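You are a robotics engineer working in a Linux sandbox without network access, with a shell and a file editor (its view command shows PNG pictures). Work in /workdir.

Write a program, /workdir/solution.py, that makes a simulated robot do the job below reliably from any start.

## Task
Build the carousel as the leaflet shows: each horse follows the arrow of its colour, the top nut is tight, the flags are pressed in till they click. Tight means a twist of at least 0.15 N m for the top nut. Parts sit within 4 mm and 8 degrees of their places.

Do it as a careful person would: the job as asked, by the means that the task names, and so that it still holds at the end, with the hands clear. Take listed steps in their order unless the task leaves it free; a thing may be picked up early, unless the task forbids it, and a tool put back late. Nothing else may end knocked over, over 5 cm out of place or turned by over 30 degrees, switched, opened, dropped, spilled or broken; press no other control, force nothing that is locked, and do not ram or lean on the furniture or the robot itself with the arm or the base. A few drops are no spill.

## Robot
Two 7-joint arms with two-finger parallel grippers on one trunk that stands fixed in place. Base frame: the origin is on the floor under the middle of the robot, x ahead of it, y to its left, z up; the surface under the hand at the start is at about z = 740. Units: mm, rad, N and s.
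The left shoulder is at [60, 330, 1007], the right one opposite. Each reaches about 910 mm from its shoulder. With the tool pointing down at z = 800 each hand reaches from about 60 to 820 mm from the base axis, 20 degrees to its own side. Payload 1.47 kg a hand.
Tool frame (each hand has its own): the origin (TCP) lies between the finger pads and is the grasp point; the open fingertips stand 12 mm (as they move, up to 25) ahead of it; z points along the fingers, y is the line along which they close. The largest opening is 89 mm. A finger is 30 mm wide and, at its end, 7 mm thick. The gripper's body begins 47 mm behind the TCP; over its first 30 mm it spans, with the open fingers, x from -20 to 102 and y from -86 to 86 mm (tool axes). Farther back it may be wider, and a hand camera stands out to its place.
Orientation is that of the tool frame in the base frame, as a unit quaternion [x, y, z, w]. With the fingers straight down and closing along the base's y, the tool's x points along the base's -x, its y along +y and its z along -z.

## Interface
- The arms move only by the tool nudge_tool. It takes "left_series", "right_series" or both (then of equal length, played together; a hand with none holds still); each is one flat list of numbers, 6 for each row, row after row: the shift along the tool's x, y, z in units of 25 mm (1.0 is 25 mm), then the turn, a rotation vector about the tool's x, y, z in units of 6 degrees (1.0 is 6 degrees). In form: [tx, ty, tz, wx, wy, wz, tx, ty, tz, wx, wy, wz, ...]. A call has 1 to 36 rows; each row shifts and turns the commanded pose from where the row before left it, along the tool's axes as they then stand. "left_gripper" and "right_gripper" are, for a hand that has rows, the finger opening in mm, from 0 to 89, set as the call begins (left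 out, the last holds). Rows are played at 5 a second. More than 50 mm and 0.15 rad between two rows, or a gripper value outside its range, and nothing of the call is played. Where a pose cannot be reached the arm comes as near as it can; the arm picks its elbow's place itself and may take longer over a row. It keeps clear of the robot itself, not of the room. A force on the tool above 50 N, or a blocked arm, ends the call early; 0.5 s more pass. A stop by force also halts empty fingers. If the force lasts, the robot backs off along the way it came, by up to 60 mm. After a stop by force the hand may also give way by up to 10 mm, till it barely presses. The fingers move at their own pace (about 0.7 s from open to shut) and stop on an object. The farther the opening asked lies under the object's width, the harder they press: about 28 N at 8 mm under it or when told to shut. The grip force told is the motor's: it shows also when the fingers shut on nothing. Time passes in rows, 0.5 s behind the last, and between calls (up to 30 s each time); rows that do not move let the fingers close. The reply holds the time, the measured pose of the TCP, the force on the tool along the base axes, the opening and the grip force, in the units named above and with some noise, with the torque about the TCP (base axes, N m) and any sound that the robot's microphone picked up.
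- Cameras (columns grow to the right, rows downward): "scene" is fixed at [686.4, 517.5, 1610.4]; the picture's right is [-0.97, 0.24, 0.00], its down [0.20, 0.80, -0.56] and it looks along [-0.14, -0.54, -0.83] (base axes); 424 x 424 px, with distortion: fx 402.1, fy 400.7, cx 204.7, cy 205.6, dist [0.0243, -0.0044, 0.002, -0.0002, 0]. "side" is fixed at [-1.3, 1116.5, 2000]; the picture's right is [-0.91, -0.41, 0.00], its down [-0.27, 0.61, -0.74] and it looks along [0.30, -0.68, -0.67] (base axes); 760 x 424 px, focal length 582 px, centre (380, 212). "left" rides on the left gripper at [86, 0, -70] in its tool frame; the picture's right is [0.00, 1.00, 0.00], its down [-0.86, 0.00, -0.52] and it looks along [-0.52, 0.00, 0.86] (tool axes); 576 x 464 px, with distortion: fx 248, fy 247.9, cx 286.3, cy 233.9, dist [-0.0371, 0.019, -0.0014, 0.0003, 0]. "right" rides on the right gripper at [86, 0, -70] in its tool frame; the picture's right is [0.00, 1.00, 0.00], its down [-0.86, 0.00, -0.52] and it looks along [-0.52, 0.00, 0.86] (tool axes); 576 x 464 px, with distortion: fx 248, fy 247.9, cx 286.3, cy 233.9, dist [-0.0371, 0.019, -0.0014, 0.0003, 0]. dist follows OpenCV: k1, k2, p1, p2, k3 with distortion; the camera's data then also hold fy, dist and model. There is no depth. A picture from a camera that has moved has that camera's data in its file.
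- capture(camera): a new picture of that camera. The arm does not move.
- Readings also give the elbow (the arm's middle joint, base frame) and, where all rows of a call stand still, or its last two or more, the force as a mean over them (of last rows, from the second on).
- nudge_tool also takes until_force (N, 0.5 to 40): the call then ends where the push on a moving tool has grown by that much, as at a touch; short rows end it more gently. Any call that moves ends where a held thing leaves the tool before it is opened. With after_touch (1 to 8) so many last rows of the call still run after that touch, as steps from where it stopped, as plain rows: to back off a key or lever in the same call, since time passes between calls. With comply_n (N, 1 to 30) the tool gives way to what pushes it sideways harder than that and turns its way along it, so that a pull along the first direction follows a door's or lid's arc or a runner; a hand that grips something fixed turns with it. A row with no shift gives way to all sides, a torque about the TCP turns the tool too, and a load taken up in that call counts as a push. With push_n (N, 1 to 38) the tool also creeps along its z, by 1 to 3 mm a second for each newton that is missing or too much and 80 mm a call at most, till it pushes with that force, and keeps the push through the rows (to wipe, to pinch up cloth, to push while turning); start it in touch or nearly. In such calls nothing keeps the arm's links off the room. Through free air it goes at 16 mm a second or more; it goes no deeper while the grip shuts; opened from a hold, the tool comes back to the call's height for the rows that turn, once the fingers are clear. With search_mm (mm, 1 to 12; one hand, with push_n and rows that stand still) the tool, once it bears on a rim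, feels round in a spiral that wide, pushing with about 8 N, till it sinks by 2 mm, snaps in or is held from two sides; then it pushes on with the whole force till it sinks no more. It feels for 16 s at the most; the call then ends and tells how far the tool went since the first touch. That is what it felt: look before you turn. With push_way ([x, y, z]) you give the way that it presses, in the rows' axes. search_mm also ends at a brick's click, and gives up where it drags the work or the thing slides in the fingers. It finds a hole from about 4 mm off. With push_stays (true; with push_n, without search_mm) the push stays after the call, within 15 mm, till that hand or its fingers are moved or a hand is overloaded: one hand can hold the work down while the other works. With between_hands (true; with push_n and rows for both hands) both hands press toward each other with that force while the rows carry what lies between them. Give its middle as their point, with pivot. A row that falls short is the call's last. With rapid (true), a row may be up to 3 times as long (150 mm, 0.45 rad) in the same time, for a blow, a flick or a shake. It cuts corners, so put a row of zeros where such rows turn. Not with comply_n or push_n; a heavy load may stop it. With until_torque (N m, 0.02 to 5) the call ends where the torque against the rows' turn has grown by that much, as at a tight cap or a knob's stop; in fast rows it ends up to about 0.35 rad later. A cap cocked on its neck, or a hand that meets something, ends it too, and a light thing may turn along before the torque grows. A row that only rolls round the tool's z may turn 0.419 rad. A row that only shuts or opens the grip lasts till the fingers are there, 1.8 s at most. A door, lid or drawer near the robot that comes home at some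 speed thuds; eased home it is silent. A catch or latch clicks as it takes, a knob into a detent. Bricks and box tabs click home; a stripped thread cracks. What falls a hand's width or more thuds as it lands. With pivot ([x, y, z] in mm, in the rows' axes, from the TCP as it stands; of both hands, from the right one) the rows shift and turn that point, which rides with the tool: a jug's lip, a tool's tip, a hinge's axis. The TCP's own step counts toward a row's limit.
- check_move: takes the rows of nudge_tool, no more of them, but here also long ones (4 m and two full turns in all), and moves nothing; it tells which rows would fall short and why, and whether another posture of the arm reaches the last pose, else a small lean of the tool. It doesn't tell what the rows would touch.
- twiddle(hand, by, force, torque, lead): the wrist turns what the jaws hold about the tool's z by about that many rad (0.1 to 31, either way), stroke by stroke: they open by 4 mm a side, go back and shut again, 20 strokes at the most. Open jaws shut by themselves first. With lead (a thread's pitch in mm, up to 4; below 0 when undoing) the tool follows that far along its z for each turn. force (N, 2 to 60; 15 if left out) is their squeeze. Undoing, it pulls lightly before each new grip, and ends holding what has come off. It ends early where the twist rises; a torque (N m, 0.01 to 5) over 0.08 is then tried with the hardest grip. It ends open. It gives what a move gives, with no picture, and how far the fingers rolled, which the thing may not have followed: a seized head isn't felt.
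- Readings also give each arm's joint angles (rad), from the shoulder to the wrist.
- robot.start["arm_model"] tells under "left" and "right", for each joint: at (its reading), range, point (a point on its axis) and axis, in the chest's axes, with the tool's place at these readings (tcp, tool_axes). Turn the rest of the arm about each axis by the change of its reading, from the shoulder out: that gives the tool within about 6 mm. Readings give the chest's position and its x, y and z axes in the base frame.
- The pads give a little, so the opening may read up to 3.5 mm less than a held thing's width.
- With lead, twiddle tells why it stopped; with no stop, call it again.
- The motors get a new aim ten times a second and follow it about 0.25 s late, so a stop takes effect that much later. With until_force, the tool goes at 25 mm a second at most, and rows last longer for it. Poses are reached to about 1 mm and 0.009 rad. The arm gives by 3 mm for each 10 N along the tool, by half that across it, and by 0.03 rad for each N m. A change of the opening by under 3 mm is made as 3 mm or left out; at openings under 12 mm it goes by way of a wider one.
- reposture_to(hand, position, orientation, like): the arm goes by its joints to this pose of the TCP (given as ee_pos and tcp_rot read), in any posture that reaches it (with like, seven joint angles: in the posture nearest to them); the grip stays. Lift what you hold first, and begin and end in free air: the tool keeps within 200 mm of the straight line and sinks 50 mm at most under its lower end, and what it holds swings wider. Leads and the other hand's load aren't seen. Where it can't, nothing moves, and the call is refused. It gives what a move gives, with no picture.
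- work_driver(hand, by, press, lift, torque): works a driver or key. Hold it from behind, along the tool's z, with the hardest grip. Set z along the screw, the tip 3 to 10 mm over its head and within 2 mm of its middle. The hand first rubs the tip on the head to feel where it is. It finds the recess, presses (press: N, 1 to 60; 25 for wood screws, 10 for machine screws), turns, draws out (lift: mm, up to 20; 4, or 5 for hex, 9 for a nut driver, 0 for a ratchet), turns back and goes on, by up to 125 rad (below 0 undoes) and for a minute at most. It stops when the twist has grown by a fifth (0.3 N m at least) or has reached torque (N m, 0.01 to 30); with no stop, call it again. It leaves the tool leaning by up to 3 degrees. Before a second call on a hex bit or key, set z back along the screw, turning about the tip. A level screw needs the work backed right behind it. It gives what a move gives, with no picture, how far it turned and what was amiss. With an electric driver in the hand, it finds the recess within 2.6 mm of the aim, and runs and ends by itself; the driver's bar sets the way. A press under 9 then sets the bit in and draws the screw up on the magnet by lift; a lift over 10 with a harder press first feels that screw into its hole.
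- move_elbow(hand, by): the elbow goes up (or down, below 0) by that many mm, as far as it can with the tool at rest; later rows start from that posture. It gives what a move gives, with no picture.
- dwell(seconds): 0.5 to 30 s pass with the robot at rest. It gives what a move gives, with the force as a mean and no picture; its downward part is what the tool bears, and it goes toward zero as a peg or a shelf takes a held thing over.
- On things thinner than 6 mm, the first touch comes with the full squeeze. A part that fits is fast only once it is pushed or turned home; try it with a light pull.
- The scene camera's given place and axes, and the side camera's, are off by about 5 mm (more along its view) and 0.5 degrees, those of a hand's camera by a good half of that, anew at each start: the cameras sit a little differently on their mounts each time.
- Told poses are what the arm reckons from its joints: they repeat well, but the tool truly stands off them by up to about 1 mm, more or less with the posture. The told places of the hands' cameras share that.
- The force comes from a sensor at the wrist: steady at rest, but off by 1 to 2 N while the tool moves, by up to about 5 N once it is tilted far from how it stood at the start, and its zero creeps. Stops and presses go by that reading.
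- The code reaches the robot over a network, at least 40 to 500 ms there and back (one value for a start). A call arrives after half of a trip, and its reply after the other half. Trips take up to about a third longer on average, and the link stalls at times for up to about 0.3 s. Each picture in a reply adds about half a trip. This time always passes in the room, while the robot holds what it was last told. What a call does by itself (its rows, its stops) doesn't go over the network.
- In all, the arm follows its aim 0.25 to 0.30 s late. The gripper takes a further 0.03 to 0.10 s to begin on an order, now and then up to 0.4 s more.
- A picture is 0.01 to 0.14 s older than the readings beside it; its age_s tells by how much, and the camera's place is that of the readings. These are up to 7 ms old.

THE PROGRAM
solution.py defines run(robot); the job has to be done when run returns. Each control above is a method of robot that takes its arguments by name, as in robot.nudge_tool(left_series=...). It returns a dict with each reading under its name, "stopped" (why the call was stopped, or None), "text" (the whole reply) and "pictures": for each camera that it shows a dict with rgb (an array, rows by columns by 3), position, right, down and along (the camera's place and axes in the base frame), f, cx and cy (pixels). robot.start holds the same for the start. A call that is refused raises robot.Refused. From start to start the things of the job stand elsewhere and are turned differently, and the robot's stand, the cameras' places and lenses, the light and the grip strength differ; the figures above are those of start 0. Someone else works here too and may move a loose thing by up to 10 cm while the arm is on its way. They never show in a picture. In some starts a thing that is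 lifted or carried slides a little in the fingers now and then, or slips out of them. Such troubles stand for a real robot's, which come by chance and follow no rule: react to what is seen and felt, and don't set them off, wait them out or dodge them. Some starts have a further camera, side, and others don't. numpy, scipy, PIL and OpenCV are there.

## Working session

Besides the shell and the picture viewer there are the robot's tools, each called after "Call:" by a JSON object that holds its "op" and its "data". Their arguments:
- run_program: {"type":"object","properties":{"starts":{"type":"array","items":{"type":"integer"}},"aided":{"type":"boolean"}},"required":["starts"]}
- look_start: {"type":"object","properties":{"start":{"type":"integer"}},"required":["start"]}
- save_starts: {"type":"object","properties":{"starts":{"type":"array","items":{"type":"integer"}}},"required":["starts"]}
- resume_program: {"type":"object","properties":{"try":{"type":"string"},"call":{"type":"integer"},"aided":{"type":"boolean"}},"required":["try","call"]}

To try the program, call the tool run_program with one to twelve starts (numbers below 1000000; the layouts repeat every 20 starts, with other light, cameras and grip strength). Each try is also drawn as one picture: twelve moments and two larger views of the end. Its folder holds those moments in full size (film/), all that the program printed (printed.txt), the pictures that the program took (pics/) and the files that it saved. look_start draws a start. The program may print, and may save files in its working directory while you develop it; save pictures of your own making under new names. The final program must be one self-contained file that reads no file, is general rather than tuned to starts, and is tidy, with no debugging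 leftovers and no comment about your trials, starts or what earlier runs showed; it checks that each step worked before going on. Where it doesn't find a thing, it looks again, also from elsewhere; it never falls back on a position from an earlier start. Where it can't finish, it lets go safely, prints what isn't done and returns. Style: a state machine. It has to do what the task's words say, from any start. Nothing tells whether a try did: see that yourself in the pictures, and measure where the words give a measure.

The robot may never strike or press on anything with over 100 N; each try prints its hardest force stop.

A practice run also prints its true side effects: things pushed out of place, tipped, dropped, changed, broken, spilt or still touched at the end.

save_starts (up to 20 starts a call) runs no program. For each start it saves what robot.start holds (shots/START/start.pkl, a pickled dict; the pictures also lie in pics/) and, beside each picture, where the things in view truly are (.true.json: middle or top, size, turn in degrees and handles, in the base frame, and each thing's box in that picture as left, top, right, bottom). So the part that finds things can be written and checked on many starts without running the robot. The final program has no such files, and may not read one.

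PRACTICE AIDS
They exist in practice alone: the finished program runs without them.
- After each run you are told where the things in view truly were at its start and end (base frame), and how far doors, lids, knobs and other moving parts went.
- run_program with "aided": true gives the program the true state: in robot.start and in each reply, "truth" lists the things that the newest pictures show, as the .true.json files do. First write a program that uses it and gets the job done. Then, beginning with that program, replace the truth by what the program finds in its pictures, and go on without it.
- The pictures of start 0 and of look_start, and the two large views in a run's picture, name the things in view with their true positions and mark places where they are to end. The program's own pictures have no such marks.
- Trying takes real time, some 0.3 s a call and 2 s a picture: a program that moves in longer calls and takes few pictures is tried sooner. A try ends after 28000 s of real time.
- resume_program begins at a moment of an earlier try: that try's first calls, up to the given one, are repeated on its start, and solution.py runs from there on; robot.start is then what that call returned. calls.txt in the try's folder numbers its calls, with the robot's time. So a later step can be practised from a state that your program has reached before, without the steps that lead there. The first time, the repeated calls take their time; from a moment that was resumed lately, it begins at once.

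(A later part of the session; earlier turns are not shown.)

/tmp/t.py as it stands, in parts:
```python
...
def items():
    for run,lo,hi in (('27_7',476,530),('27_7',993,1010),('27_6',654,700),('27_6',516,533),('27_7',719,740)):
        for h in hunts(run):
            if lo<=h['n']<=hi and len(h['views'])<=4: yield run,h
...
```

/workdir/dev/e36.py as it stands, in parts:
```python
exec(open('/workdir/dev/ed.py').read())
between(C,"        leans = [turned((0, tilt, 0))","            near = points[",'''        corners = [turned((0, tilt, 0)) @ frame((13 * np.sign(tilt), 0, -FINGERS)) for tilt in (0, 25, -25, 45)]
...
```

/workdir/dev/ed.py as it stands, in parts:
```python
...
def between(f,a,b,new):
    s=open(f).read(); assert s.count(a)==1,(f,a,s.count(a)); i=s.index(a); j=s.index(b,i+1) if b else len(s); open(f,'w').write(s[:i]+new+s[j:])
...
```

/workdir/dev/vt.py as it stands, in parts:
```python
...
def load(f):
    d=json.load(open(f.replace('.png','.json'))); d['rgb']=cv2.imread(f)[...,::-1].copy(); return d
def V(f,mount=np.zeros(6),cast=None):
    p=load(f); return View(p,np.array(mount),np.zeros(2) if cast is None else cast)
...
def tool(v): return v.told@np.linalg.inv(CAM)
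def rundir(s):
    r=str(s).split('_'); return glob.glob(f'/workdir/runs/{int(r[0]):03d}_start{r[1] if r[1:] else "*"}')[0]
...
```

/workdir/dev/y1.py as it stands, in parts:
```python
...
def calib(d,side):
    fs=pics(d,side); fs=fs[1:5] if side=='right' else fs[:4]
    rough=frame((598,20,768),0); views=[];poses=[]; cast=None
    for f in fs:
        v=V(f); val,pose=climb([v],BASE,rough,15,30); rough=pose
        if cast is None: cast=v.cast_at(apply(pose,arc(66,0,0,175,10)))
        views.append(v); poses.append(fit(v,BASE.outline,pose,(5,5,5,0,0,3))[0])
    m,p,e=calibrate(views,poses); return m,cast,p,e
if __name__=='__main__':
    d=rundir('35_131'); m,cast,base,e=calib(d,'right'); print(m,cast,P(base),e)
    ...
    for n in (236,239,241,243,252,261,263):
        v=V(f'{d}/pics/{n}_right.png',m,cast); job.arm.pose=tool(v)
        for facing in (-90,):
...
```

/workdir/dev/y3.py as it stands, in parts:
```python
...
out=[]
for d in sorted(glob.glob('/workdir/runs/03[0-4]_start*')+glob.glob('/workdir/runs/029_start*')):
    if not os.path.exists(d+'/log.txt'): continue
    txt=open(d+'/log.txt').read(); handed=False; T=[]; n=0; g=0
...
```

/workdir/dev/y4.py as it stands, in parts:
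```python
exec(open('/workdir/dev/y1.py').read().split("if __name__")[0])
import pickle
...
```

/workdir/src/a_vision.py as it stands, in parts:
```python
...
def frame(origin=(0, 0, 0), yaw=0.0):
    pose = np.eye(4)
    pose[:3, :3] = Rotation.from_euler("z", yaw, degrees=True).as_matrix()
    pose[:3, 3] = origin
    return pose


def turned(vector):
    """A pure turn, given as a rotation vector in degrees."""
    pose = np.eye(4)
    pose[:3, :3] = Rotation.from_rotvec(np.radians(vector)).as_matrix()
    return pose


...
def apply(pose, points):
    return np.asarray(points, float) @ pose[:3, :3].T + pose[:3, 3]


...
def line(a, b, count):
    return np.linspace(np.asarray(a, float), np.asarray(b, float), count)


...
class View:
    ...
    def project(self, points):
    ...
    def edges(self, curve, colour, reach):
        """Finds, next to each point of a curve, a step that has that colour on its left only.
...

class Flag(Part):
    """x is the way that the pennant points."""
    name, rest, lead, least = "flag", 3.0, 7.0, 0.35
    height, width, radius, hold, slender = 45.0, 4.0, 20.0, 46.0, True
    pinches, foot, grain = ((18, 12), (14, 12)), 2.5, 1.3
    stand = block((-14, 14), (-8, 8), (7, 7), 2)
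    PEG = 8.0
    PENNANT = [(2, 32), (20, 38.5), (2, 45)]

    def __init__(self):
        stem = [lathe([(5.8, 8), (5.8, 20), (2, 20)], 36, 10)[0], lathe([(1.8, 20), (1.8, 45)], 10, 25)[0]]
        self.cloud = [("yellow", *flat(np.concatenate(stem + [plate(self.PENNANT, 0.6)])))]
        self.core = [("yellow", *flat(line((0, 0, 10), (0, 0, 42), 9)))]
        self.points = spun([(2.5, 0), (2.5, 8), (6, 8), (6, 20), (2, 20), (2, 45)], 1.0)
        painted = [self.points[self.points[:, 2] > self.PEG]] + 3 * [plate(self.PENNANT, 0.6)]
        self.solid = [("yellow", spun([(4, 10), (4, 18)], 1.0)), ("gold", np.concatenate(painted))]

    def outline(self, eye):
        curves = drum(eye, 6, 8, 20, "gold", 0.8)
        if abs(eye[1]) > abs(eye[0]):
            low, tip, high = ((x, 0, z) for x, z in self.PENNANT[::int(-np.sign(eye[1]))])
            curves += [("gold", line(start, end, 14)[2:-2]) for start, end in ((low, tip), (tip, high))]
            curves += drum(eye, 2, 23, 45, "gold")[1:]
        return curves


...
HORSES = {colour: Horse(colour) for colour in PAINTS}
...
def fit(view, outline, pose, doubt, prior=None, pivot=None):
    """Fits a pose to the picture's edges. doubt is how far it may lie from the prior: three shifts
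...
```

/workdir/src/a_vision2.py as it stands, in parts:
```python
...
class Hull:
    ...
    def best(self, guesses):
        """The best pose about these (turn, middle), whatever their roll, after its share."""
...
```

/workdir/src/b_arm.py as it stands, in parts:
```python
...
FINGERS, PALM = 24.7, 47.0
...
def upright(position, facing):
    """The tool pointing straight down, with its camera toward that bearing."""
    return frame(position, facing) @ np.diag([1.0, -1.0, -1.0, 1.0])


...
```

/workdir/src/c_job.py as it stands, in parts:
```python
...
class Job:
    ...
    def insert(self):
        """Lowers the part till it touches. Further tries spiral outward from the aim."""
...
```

```bash
cd /workdir; nproc; sed -i "s#sorted(glob.glob('/workdir/runs/03\[0-4\]_start\*')+glob.glob('/workdir/runs/029_start\*'))#sorted(glob.glob('/workdir/runs/0[123]*_start*'))#; s#if not os.path.exists(d+'/log.txt'): continue#if not os.path.exists(d+'/log.txt') or not os.path.exists(d+'/fits.pkl'): continue#; s#offs={s:.*#offs={s:0 for s in casts}#" dev/y3.py; python3 dev/y3.py | head -1; python3 - <<'E'
import pickle,collections,numpy as np
D=pickle.load(open('/workdir/dev/inhand.pkl','rb'))
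print(collections.Counter((o['run'],'horse' in o['name'],o['handed']) for o in D))
for o in D:
    if 'horse' in o['name'] and not o['handed']:
        c=(np.linalg.inv(o['tool'])@np.r_[o['centre'],1])[:3]
        print(o['run'][:3],o['run'][9:],o['n'],c.round(1),o['tilt'],o['grip'].round(1),end=' | ') if abs(c[2]-49)>3 or abs(c[0])>2.5 else None
E
```

```text
2
394 86
Counter({('034_start105', False, False): 27, ('033_start103', True, True): 22, ('018_start0', True, False): 19, ('018_start0', False, False): 18, ('018_start11', True, False): 15, ('018_start11', False, False): 15, ('018_start4', False, False): 15, ('018_start6', False, False): 14, ('024_start3', True, False): 14, ('026_start4', True, False): 13, ('026_start5', True, False): 13, ('026_start5', False, True): 13, ('018_start10', True, False): 12, ('018_start4', True, False): 12, ('018_start6', True, False): 12, ('018_start8', True, False): 12, ('024_start2', True, False): 12, ('021_start0', True, False): 11, ('021_start1', True, False): 10, ('026_start4', False, True): 10, ('033_start100', True, True): 10, ('034_start105', False, True): 10, ('018_start7', True, False): 9, ('027_start6', True, False): 9, ('027_start7', True, False): 9, ('033_start102', True, True): 9, ('033_start104', True, False): 8, ('034_start106', False, True): 8, ('024_start2', False, False): 6, ('024_start3', False, False): 6, ('018_start9', True, False): 4, ('033_start102', True, False): 4, ('033_start104', True, True): 4, ('018_start10', False, False): 3, ('033_start100', True, False): 2, ('033_start103', True, False): 2, ('034_start106', False, False): 2})
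018 0 126 [ 1.7  2.  53. ] 0.0 [  0.3  -0.2 102.1] | 018 0 176 [-1.   0.1 55.5] 1.0 [ -0.2  -0.6 104.6] | 018 0 178 [-1.7 -0.1 55.7] 1.0 [ -0.8  -0.8 105.7] | 018 0 180 [-1.6  0.2 55.7] 1.0 [ -0.2  -0.2 104.4] | 018 10 62 [-2.6 -0.3 46.4] 0.0 [-0.9  0.  98.5] | 018 10 64 [-3.1  0.7 45.8] 1.0 [-0.9  0.1 98.5] | 018 10 172 [-1.6  2.7 45.9] 1.0 [-0.5  0.1 98.2] | 018 11 101 [-0.7  1.6 52.5] 1.0 [ -1.5  -1.2 105.2] | 018 11 103 [-1.1  1.9 53.2] 0.0 [ -1.4  -0.8 105. ] | 018 11 121 [-3.1  0.6 48.2] 0.0 [-1.1 -1.2 99.2] | 018 11 123 [-3.2  0.8 48.4] 1.0 [-1.2 -1.  99.3] | 018 11 142 [-2.9 -0.4 47.4] 0.0 [-1.5 -0.9 98.8] | 018 11 144 [-3.1 -1.  47.4] 1.0 [-1.2 -1.  98.7] | 018 11 151 [-3.2 -0.4 46.7] 2.0 [ -1.8  -1.2 100.7] | 018 11 155 [-3.3 -0.4 46.8] 2.0 [-0.5 -1.  98.7] | 018 11 174 [-4.4 -2.  49. ] 0.0 [-1.8 -1.3 99. ] | 018 11 176 [-4.  -1.7 49. ] 1.0 [-1.8 -1.1 99. ] | 018 7 63 [-0.3  0.5 54.5] 0.0 [ -1.   -0.2 105.2] | 018 7 65 [-0.2 -0.3 54.5] 1.0 [ -1.9  -0.  106.8] | 018 7 67 [-0.7 -0.6 54.8] 1.0 [-1.800e+00 -1.000e-01  1.069e+02] | 021 0 448 [ 1.3  1.9 54.5] 1.0 [ -0.3  -0.3 106.4] | 021 0 450 [ 1.2  1.5 55.2] 0.0 [-2.000e-01  1.000e-01  1.062e+02] | 021 0 693 [ 0.8 -1.1 56. ] 0.0 [  0.4   0.  105.4] | 021 0 695 [ 0.2 -1.1 56. ] 0.0 [  0.2  -0.5 105.9] | 024 2 126 [-2.7  1.  50. ] 0.0 [-0.8 -0.1 98.6] | 024 2 128 [-3.4  0.9 50.2] 1.0 [-1.1  0.2 98.6] | 024 2 149 [-2.7 -1.1 50.3] 0.0 [-1.2  0.  98.9] | 024 3 128 [-3.2  1.8 48.6] 0.0 [-0.3  0.  98.8] | 024 3 130 [-2.5  1.7 48.5] 0.0 [-0.4  0.2 98.8] | 024 3 151 [-3.3 -1.2 48.2] 0.0 [-1.1  0.3 98.9] | 024 3 153 [-4.3 -0.6 48.5] 1.0 [-1.2  0.3 98.9] | 027 7 1451 [-2.8 -0.  47.4] 1.0 [ -2.5  -0.6 101.3] | 027 7 1910 [ 0.4 -1.2 53.1] 1.0 [ -0.9  -0.8 105.8] | 027 7 1912 [-0.3 -1.5 53.1] 0.0 [ -1.1  -0.9 105.6] | 027 7 1919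 [ 2.  -1.2 53.1] 4.0 [  2.7  -0.6 104. ] | 027 7 1921 [ 1.9 -1.6 52.4] 3.0 [  5.   -0.8 103.9] | 033 104 93 [-2.7  0.2 48.3] 0.0 [-1.3  0.4 99.1] | 
```

```bash
cd /workdir; cat > dev/y5.py <<'E'
exec(open('/workdir/dev/y1.py').read().split("if __name__")[0])
import pickle
D=[o for o in pickle.load(open('/workdir/dev/inhand.pkl','rb')) if 'horse' in o['name']]
F={}
def get(o):
    v=V(o['f'],cast=o['cast']); v.camera=o['cam']; v.eye=o['cam'][:3,3]
    if o['run'] not in F: F[o['run']]=pickle.load(open(f"/workdir/runs/{o['run']}/fits.pkl",'rb'))
    return v,[f[2] for f in F[o['run']] if f[0]==o['n'] and 'horse' in f[1]][-1],HORSES[o['name'].split()[0]]
if __name__=='__main__':
  C={'tailtop':((-21,-3,51),(-21,3,51)),'tailside':((-21.2,4,50),(-22.3,4,42.5)),'nose':((23,-3,58),(23,3,58)),'knee':((19.5,-3,41),(19.5,3,41)),
    'tip':((-1.5,3,0),(1.5,3,0)),'saddle':((-3,4.5,45),(3,4.5,45)),'back':((-8,-4,52.7),(-19,-4,51.3)),'head':((22,-4,59),(17.5,-4,64)),'belly':((-2,4,40),(2,4,40))}
  res={}
  for o in [o for o in D if not o['handed'] and abs(o['grip'][2]-98.8)<0.8][::2]:
    v,p,part=get(o); near=np.sign(apply(np.linalg.inv(p),v.eye)[1])
    for k,(a,b) in C.items():
        for dr in (1,-1):
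            c=(line(a,b,5)*[1,near,1])[::int(-near)*dr]
            pts,pix,nrm,w=v.edges(apply(p,c),'gold' if k in('tip','saddle') else part.colour,3)
            if len(pts)>=3: res.setdefault((k,dr,part.colour),[]).append(np.median(np.sum((pix-v.project(pts))*nrm,1)))
  for k in sorted(res): r=np.array(res[k]); print(k,len(r),np.percentile(r,[10,50,90]).round(2)) if len(r)>5 else None
E
time python3 dev/y5.py
```

```text
('back', 1, 'pink') 29 [0.11 0.4  0.81]
('back', 1, 'teal') 29 [-0.05  0.15  0.47]
('back', 1, 'white') 30 [-0.09  0.16  0.37]
('belly', 1, 'pink') 28 [-0.53 -0.13  0.07]
('belly', 1, 'white') 30 [-0.07  0.08  0.31]
('head', 1, 'pink') 29 [-0.14  0.24  0.69]
('head', 1, 'teal') 29 [-0.21  0.19  0.51]
('head', 1, 'white') 30 [-0.13  0.08  0.36]
('knee', -1, 'pink') 29 [-1.94 -1.53 -0.85]
('knee', -1, 'teal') 29 [-2.42 -1.87 -1.43]
('knee', -1, 'white') 30 [-1.83 -1.61 -1.32]
('nose', -1, 'pink') 29 [-1.29 -0.92 -0.55]
('nose', -1, 'teal') 28 [-1.78 -1.11 -0.72]
('nose', -1, 'white') 30 [-1.21 -0.99 -0.63]
('saddle', 1, 'pink') 29 [-0.32 -0.06  0.1 ]
('saddle', 1, 'teal') 29 [-0.13 -0.07 -0.  ]
('saddle', 1, 'white') 30 [-0.17 -0.08 -0.02]
('tailside', 1, 'pink') 29 [-1.71 -1.32 -0.52]
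('tailside', 1, 'teal') 28 [-1.93 -1.57 -1.06]
('tailside', 1, 'white') 30 [-1.92 -1.43 -0.85]
('tailtop', 1, 'pink') 29 [-1.26 -0.19  0.44]
('tailtop', 1, 'teal') 29 [-1.71 -1.   -0.31]
('tailtop', 1, 'white') 30 [-1.13 -0.63 -0.13]
('tip', 1, 'pink') 29 [0.05 0.1  0.18]
('tip', 1, 'teal') 29 [0.04 0.11 0.25]
('tip', 1, 'white') 28 [0.06 0.11 0.35]
real	0m15.207s
user	0m14.937s
sys	0m0.379s
```

```bash
cd /workdir; cat > dev/y6.py <<'E'
exec(open('/workdir/dev/y5.py').read().split("if __name__")[0])
def outline(self, eye):
    near = np.sign(eye[1])
    def edge(colour, start, end, count):
        return colour, (line(start, end, count) * [1, near, 1])[::int(-near)]
    rear, front = (-3 if eye[0] * way > 3 else 3 for way in (-1, 1))
    gold = [((-1.5, 3, 0), (1.5, 3, 0), 13), ((-3, 4.5, 45), (3, 4.5, 45), 7),
            ((-3, rear, 28), (-3, rear, 3), 7), ((3, front, 3), (3, front, 28), 7)]
    paint = [((-8, -4, 52.7), (-19, -4, 51.3), 6), ((22, -4, 59), (17.5, -4, 64), 4),
             ((-22.1, 4, 50), (-23.2, 4, 42.5), 5), ((23.55, 3, 58), (23.55, -3, 58), 4), ((20.5, 3, 41), (20.5, -3, 41), 3)]
    return [edge("gold", *e) for e in gold] + [edge(self.colour, *e) for e in paint]
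def measure(view,part,tool,taken,slides,swings,doubtf,pen):
    pinch=tool@frame((0,0,FINGERS-12)); best=(10,taken,0)
    for slide in slides:
        for swing in swings:
            guess=pinch@turned((0,swing,0))@frame((0,0,slide+12-FINGERS))@taken
            pose,a=fit(view,lambda e:outline(part,e),guess,doubtf(slide),pivot=pinch[:3,3])
            w=a*pen(slide,swing)
            if w>best[0]: best=(w,np.linalg.inv(tool)@pose,a)
    return best
def sw(g): return np.degrees(np.arctan2(g[0,2],-g[2,2]))
VAR={'A':(range(0,24,4),(0,-3,3,-6,6),lambda s:(1,1,1.5 if s else .3,.7,.7,.5),lambda s,w:(.88 if s else 1)*(.85 if w else 1)),
     'B':(range(-8,24,4),(0,-3,3,-6,6,-9,9),lambda s:(2.5,2.5,2,1.5,1.5,1),lambda s,w:1-.01*abs(s)-.01*abs(w))}
def nominal(p,t,z):
    f=-90*np.sign((np.linalg.inv(t)@p)[1,0]); 
    for f in (90,-90):
        g=np.linalg.inv(upright((0,0,z),f))
        if np.trace(g[:3,:3].T@(np.linalg.inv(t)@p)[:3,:3])>2: return g
if __name__=='__main__':
  mode=sys.argv[1]
  items=[]
  if mode=='0':
    d=rundir('35_131'); m,cast,base,e=calib(d,'right')
    for n in (236,239,241,243,252,261,263):
        v=V(f'{d}/pics/{n}_right.png',m,cast); items.append((f'131 {n}',v,HORSES['pink'],tool(v),np.linalg.inv(upright((0,0,101),-90)),None))
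  sel=[o for o in D if o['handed']]; sel=sel[:19] if mode=='0' else sel[19:]
  for o in sel:
    v,p,part=get(o); items.append((f"{o['run'][9:]} {o['n']}",v,part,o['tool'],nominal(p,o['tool'],101),o))
  for name,v,part,t,g,o in items:
    s=name
    if o: c=apply(np.linalg.inv(t),o['centre']); s+=f" true c {c[0]:5.1f} {c[2]:5.1f} | old tip {o['grip'][0]:5.1f} {o['grip'][2]:5.1f} sw {o['sw'][0]:4.1f}"
    for k in VAR:
        w,q,a=measure(v,part,t,g,*VAR[k]); c=apply(q,(0,0,51)); s+=f" | {k} n{a} tip {q[0,3]:5.1f} {q[2,3]:5.1f} sw {sw(q):4.1f} c {c[0]:5.1f} {c[2]:5.1f}"
    print(s,flush=True)
E
export OMP_NUM_THREADS=1 OPENBLAS_NUM_THREADS=1; time (python3 dev/y6.py 0 > v/o0.txt & python3 dev/y6.py 1 > v/o1.txt; wait); cat v/o0.txt v/o1.txt
```

```text
Traceback (most recent call last):
Traceback (most recent call last):
  File "/workdir/dev/y6.py", line 1, in <module>
    exec(open('/workdir/dev/y5.py').read().split("if __name__")[0])
    ~~~~^^^^^^^^^^^^^^^^^^^^^^^^^^^^^^^^^^^^^^^^^^^^^^^^^^^^^^^^^^^
  File "<string>", line 1
    exec(open('/workdir/dev/y1.py').read().split("
                                                 ^
SyntaxError: unterminated string literal (detected at line 1)
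  File "/workdir/dev/y6.py", line 1, in <module>
    exec(open('/workdir/dev/y5.py').read().split("if __name__")[0])
    ~~~~^^^^^^^^^^^^^^^^^^^^^^^^^^^^^^^^^^^^^^^^^^^^^^^^^^^^^^^^^^^
  File "<string>", line 1
    exec(open('/workdir/dev/y1.py').read().split("
                                                 ^
SyntaxError: unterminated string literal (detected at line 1)

real	0m0.069s
user	0m0.096s
sys	0m0.039s
```

```bash
cd /workdir; sed -i '1s/.*/exec(open("\/workdir\/dev\/y5.py").read().split("\\nif __name__")[0])/' dev/y6.py; export OMP_NUM_THREADS=1 OPENBLAS_NUM_THREADS=1; time (python3 dev/y6.py 0 > v/o0.txt & python3 dev/y6.py 1 > v/o1.txt; wait); cat v/o0.txt v/o1.txt
```

```text
131 236 | A n30 tip   1.8 100.9 sw -0.4 c   1.5  49.9 | B n39 tip  -2.4  99.8 sw  4.6 c   1.6  49.0
131 239 | A n38 tip  -5.2 105.2 sw  4.6 c  -1.1  54.4 | B n41 tip  -3.7 102.3 sw  5.1 c   0.8  51.5
131 241 | A n39 tip  -5.2 105.3 sw  4.5 c  -1.2  54.4 | B n46 tip  -3.3 101.5 sw  5.2 c   1.3  50.7
131 243 | A n29 tip   2.1 101.1 sw -0.5 c   1.7  50.1 | B n35 tip   3.0  99.8 sw -0.6 c   2.5  48.8
131 252 | A n37 tip  -6.5 104.5 sw  5.2 c  -1.9  53.7 | B n45 tip  -5.2 101.9 sw  5.9 c   0.1  51.2
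131 261 | A n37 tip -10.4 107.1 sw  6.0 c  -5.0  56.4 | B n42 tip  -5.7  98.0 sw  7.8 c   1.2  47.5
131 263 | A n33 tip -11.7 109.3 sw  6.1 c  -6.3  58.6 | B n43 tip  -7.9 102.0 sw  7.3 c  -1.4  51.4
100 163 true c   0.0  46.6 | old tip  -2.2 101.0 sw  0.9 | A n40 tip  -2.1 100.9 sw  0.8 c  -1.4  49.9 | B n43 tip  -1.2  99.1 sw  1.2 c  -0.1  48.1
100 165 true c  -0.3  47.2 | old tip  -2.3 100.9 sw  0.9 | A n47 tip  -1.9 100.9 sw  0.8 c  -1.1  49.9 | B n48 tip  -1.4  99.9 sw  1.1 c  -0.5  48.9
100 306 true c   0.2  47.2 | old tip   0.1 101.0 sw  0.3 | A n43 tip  -0.8 100.8 sw  0.3 c  -0.4  49.8 | B n51 tip  -0.0  99.2 sw  0.8 c   0.8  48.2
100 308 true c  -0.1  48.0 | old tip  -0.3 101.0 sw  0.4 | A n45 tip  -0.7 100.9 sw  0.4 c  -0.4  49.9 | B n48 tip   0.2  99.0 sw  0.9 c   0.9  48.0
100 366 true c  -0.5  48.1 | old tip  -1.0 101.1 sw  1.0 | A n46 tip  -2.1 100.8 sw  1.0 c  -1.2  49.8 | B n51 tip  -1.2  98.9 sw  1.5 c   0.1  47.9
100 368 true c  -0.5  54.6 | old tip   1.1 105.9 sw -0.3 | A n36 tip   0.1 105.8 sw -0.0 c   0.1  54.8 | B n37 tip   0.5 105.0 sw  0.0 c   0.6  54.0
100 460 true c  -2.7  47.3 | old tip  -3.9 100.8 sw  0.8 | A n42 tip  -4.3 100.6 sw  1.4 c  -3.1  49.6 | B n44 tip  -2.5  97.9 sw  1.2 c  -1.5  46.9
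100 462 true c  -3.3  47.8 | old tip  -3.7 100.8 sw  0.7 | A n36 tip  -4.2 100.5 sw  1.1 c  -3.3  49.5 | B n43 tip  -3.0  98.4 sw  1.2 c  -1.9  47.4
100 523 true c   2.1  47.9 | old tip   0.6 101.1 sw  0.2 | A n40 tip   0.5 101.0 sw -0.1 c   0.4  50.0 | B n40 tip   0.6 100.8 sw  0.1 c   0.6  49.8
100 525 true c   2.2  47.8 | old tip   0.4 101.1 sw  0.1 | A n47 tip   0.7 101.1 sw  0.0 c   0.7  50.1 | B n48 tip   0.7 101.1 sw  0.1 c   0.7  50.1
102 133 true c  -0.5  50.3 | old tip   0.2 101.1 sw  0.6 | A n46 tip  -0.1 100.9 sw  0.6 c   0.5  49.9 | B n49 tip   0.3  99.9 sw  1.1 c   1.3  48.9
102 135 true c  -0.4  50.3 | old tip   0.1 101.1 sw  0.7 | A n50 tip   0.3 101.2 sw  0.7 c   1.0  50.2 | B n52 tip   0.1 101.5 sw  0.8 c   0.9  50.5
102 209 true c  -1.8  50.9 | old tip  -0.6 101.0 sw  0.7 | A n49 tip  -0.4 101.1 sw  0.8 c   0.3  50.1 | B n48 tip  -0.5 101.1 sw  0.9 c   0.3  50.2
102 211 true c  -2.5  51.3 | old tip  -0.4 101.1 sw  0.7 | A n46 tip  -1.1 100.8 sw  0.6 c  -0.5  49.8 | B n45 tip  -0.9 100.3 sw  0.9 c  -0.1  49.3
102 357 true c  -2.7  48.6 | old tip  -3.9 100.8 sw  1.6 | A n38 tip  -4.5 100.6 sw  1.2 c  -3.4  49.6 | B n51 tip  -3.4  98.8 sw  0.9 c  -2.6  47.8
102 359 true c  -2.4  49.5 | old tip  -5.5 100.8 sw  3.1 | A n36 tip  -6.4 100.6 sw  3.3 c  -3.4  49.7 | B n39 tip  -3.1  99.2 sw  0.6 c  -2.6  48.2
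102 361 true c  -2.5  49.2 | old tip  -3.5 100.7 sw  1.3 | A n49 tip  -3.7 100.5 sw  1.0 c  -2.8  49.5 | B n52 tip  -3.0  99.3 sw  0.7 c  -2.3  48.3
102 467 true c   1.6  48.5 | old tip  -0.7 101.0 sw  0.5 | A n47 tip  -0.4 100.9 sw  0.5 c   0.0  49.9 | B n47 tip   0.1  99.8 sw  0.9 c   0.9  48.8
102 469 true c   1.3  48.5 | old tip  -0.6 101.0 sw  0.4 | A n47 tip  -0.7 100.9 sw  0.4 c  -0.3  49.9 | B n48 tip  -0.5 100.6 sw  0.6 c  -0.0  49.6
103 210 true c   0.9  49.0 | old tip  -0.2 101.1 sw  0.6 | A n46 tip   0.1 101.0 sw  0.6 c   0.6  50.0 | B n48 tip   0.6  99.8 sw  1.0 c   1.5  48.8
103 212 true c   1.3  49.8 | old tip  -0.1 101.0 sw  0.4 | A n49 tip  -0.2 100.9 sw  0.5 c   0.3  49.9 | B n51 tip   0.2 100.0 sw  0.8 c   0.9  49.0
103 274 true c   1.1  48.3 | old tip  -3.5 101.0 sw  3.9 | A n47 tip  -4.2 100.8 sw  4.1 c  -0.5  49.9 | B n52 tip  -2.7  97.8 sw  4.9 c   1.7  47.0
103 276 true c   0.5  48.6 | old tip  -5.6 104.8 sw  3.5 | A n40 tip  -4.3 101.0 sw  4.1 c  -0.7  50.1 | B n45 tip  -2.9  98.1 sw  4.9 c   1.4  47.3
103 278 true c   0.8  48.9 | old tip  -3.6 101.1 sw  3.8 | A n40 tip  -4.6 100.9 sw  4.1 c  -1.0  50.0 | B n48 tip  -3.2  98.2 sw  4.8 c   1.0  47.4
103 280 true c   1.1  49.5 | old tip  -0.0 101.0 sw -0.0 | A n44 tip  -4.1 100.9 sw  4.0 c  -0.5  50.1 | B n50 tip  -3.0  98.6 sw  4.8 c   1.3  47.7
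103 288 true c   1.7  47.9 | old tip  -2.4 101.2 sw  2.3 | A n44 tip  -2.6 101.0 sw  2.7 c  -0.2  50.1 | B n51 tip  -1.6  98.7 sw  3.7 c   1.7  47.8
103 290 true c   1.3  47.9 | old tip  -2.9 101.0 sw  3.1 | A n37 tip  -2.5 101.1 sw  2.7 c  -0.1  50.1 | B n50 tip  -1.3  98.3 sw  3.8 c   2.1  47.5
103 298 true c   3.1  47.8 | old tip   2.2 101.1 sw -0.7 | A n42 tip   1.8 101.0 sw -0.7 c   1.2  50.0 | B n48 tip   3.5  97.6 sw  0.0 c   3.5  46.6
103 300 true c   3.1  47.5 | old tip   2.5 101.0 sw -0.9 | A n43 tip   1.3 100.8 sw -0.8 c   0.6  49.8 | B n48 tip   2.9  97.4 sw -0.1 c   2.8  46.4
103 306 true c   3.8  47.0 | old tip  -2.1 116.4 sw  0.7 | A n40 tip   4.9 100.8 sw -3.0 c   2.2  49.9 | B n45 tip   6.6  97.1 sw -2.1 c   4.7  46.1
103 308 true c   3.8  47.3 | old tip   2.6 101.1 sw -0.7 | A n39 tip   2.8 101.0 sw -0.7 c   2.2  50.0 | B n48 tip   6.8  96.9 sw -2.1 c   4.9  45.9
103 310 true c   4.5  47.1 | old tip   5.1 100.9 sw -2.9 | A n40 tip   4.3 100.8 sw -2.4 c   2.1  49.8 | B n47 tip   6.2  96.8 sw -1.7 c   4.6  45.9
103 402 true c  -3.0  46.9 | old tip  -4.0 100.7 sw  1.6 | A n33 tip  -5.3 100.7 sw  3.1 c  -2.6  49.8 | B n49 tip  -3.3  96.6 sw  0.9 c  -2.4  45.6
103 404 true c  -3.7  47.2 | old tip  -2.8 100.8 sw  0.3 | A n30 tip  -5.2 100.8 sw  3.2 c  -2.3  49.9 | B n50 tip  -3.3  97.2 sw  0.5 c  -2.9  46.2
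103 406 true c  -3.1  47.6 | old tip  -3.0 100.8 sw  0.5 | A n33 tip  -5.3 100.8 sw  3.3 c  -2.4  49.9 | B n50 tip  -3.4  97.1 sw  0.6 c  -2.9  46.1
103 516 true c  -0.8  48.5 | old tip  -1.5 100.9 sw  0.2 | A n43 tip  -1.6 100.7 sw  0.1 c  -1.5  49.7 | B n48 tip  -0.7  98.9 sw  0.5 c  -0.2  47.9
103 518 true c  -0.1  48.9 | old tip  -1.7 100.9 sw  0.4 | A n38 tip  -3.8 100.5 sw  0.5 c  -3.3  49.5 | B n47 tip  -2.2  97.6 sw  0.6 c  -1.7  46.6
103 520 true c  -0.8  49.2 | old tip  -1.3 100.9 sw  0.2 | A n40 tip  -1.2 100.7 sw  0.1 c  -1.2  49.7 | B n48 tip  -0.3  98.8 sw  0.5 c   0.2  47.8
103 522 true c  -1.0  48.6 | old tip  -1.3 100.9 sw  0.1 | A n41 tip  -1.8 100.7 sw  0.1 c  -1.7  49.7 | B n48 tip  -0.7  98.5 sw  0.5 c  -0.2  47.5
103 581 true c   0.5  47.8 | old tip   0.0 100.9 sw -0.7 | A n45 tip   0.6 100.7 sw -1.0 c  -0.3  49.8 | B n46 tip   1.8  98.4 sw -0.9 c   1.1  47.4
103 583 true c   0.8  48.3 | old tip   0.2 100.9 sw -0.9 | A n47 tip   1.0 100.7 sw -1.2 c  -0.0  49.7 | B n47 tip   1.5  99.7 sw -1.1 c   0.5  48.7
104 153 true c   1.4  49.4 | old tip   3.1 101.0 sw -1.0 | A n39 tip   2.5 100.8 sw -1.2 c   1.4  49.8 | B n51 tip   4.2  97.1 sw -0.5 c   3.8  46.1
104 155 true c   1.1  49.3 | old tip   3.3 101.0 sw -1.2 | A n41 tip   2.3 100.8 sw -1.1 c   1.3  49.8 | B n48 tip   3.4  98.4 sw -0.6 c   2.8  47.4
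104 395 true c  -0.3  49.0 | old tip  -1.9 101.0 sw  0.3 | A n41 tip  -1.8 100.8 sw -0.0 c  -1.8  49.8 | B n44 tip  -0.2  97.6 sw  0.5 c   0.2  46.6
104 397 true c  -0.0  48.9 | old tip  -1.5 100.9 sw  0.1 | A n43 tip  -1.7 100.8 sw -0.2 c  -1.9  49.8 | B n48 tip   0.1  97.0 sw  0.6 c   0.6  46.0
real	2m22.332s
user	4m29.777s
sys	0m9.089s
```

```bash
cd /workdir; cat dev/ed.py; python3 - <<'E'
import sys; sys.path.insert(0,'/workdir/dev')
exec(open('/workdir/dev/ed.py').read())
between(A,'''        near = np.sign(eye[1])

        def edge(''','''

class Flag(Part):''','''        near = np.sign(eye[1])
        rear, front = (-3 if eye[0] * way > 3 else 3 for way in (-1, 1))
        pole = [((-1.5, 3, 0), (1.5, 3, 0), 13), ((-3, 4.5, 45), (3, 4.5, 45), 7),
                ((-3, rear, 28), (-3, rear, 3), 7), ((3, front, 3), (3, front, 28), 7)]
        body = [((-8, -4, 52.7), (-19, -4, 51.3), 6), ((-22.2, 4, 50), (-23.3, 4, 42.5), 5),
                ((22, -4, 59), (17.5, -4, 64), 4), ((23.7, 3, 58), (23.7, -3, 58), 4),
                ((20.6, 3, 41), (20.6, -3, 41), 3)]
        return [(colour, (line(*edge) * [1, near, 1])[::int(-near)])
                for colour, edges in (("gold", pole), (self.colour, body)) for edge in edges]
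''')
E
grep -n "def outline" -A14 src/a_vision.py | sed -n '/near = np.sign/,+14p'
```

```text
def sub(f,a,b):
    s=open(f).read(); assert s.count(a)==1,(f,a,s.count(a)); open(f,'w').write(s.replace(a,b))
def between(f,a,b,new):
    s=open(f).read(); assert s.count(a)==1,(f,a,s.count(a)); i=s.index(a); j=s.index(b,i+1) if b else len(s); open(f,'w').write(s[:i]+new+s[j:])
A,A2,B,C=('/workdir/src/'+f for f in ('a_vision.py','a_vision2.py','b_arm.py','c_job.py'))
441-        near = np.sign(eye[1])
442-        rear, front = (-3 if eye[0] * way > 3 else 3 for way in (-1, 1))
443-        pole = [((-1.5, 3, 0), (1.5, 3, 0), 13), ((-3, 4.5, 45), (3, 4.5, 45), 7),
444-                ((-3, rear, 28), (-3, rear, 3), 7), ((3, front, 3), (3, front, 28), 7)]
445-        body = [((-8, -4, 52.7), (-19, -4, 51.3), 6), ((-22.2, 4, 50), (-23.3, 4, 42.5), 5),
446-                ((22, -4, 59), (17.5, -4, 64), 4), ((23.7, 3, 58), (23.7, -3, 58), 4),
447-                ((20.6, 3, 41), (20.6, -3, 41), 3)]
448-        return [(colour, (line(*edge) * [1, near, 1])[::int(-near)])
449-                for colour, edges in (("gold", pole), (self.colour, body)) for edge in edges]
450-
451-
452-class Flag(Part):
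453-    """x is the way that the pennant points."""
454-    name, rest, lead, least = "flag", 3.0, 7.0, 0.35
--
```

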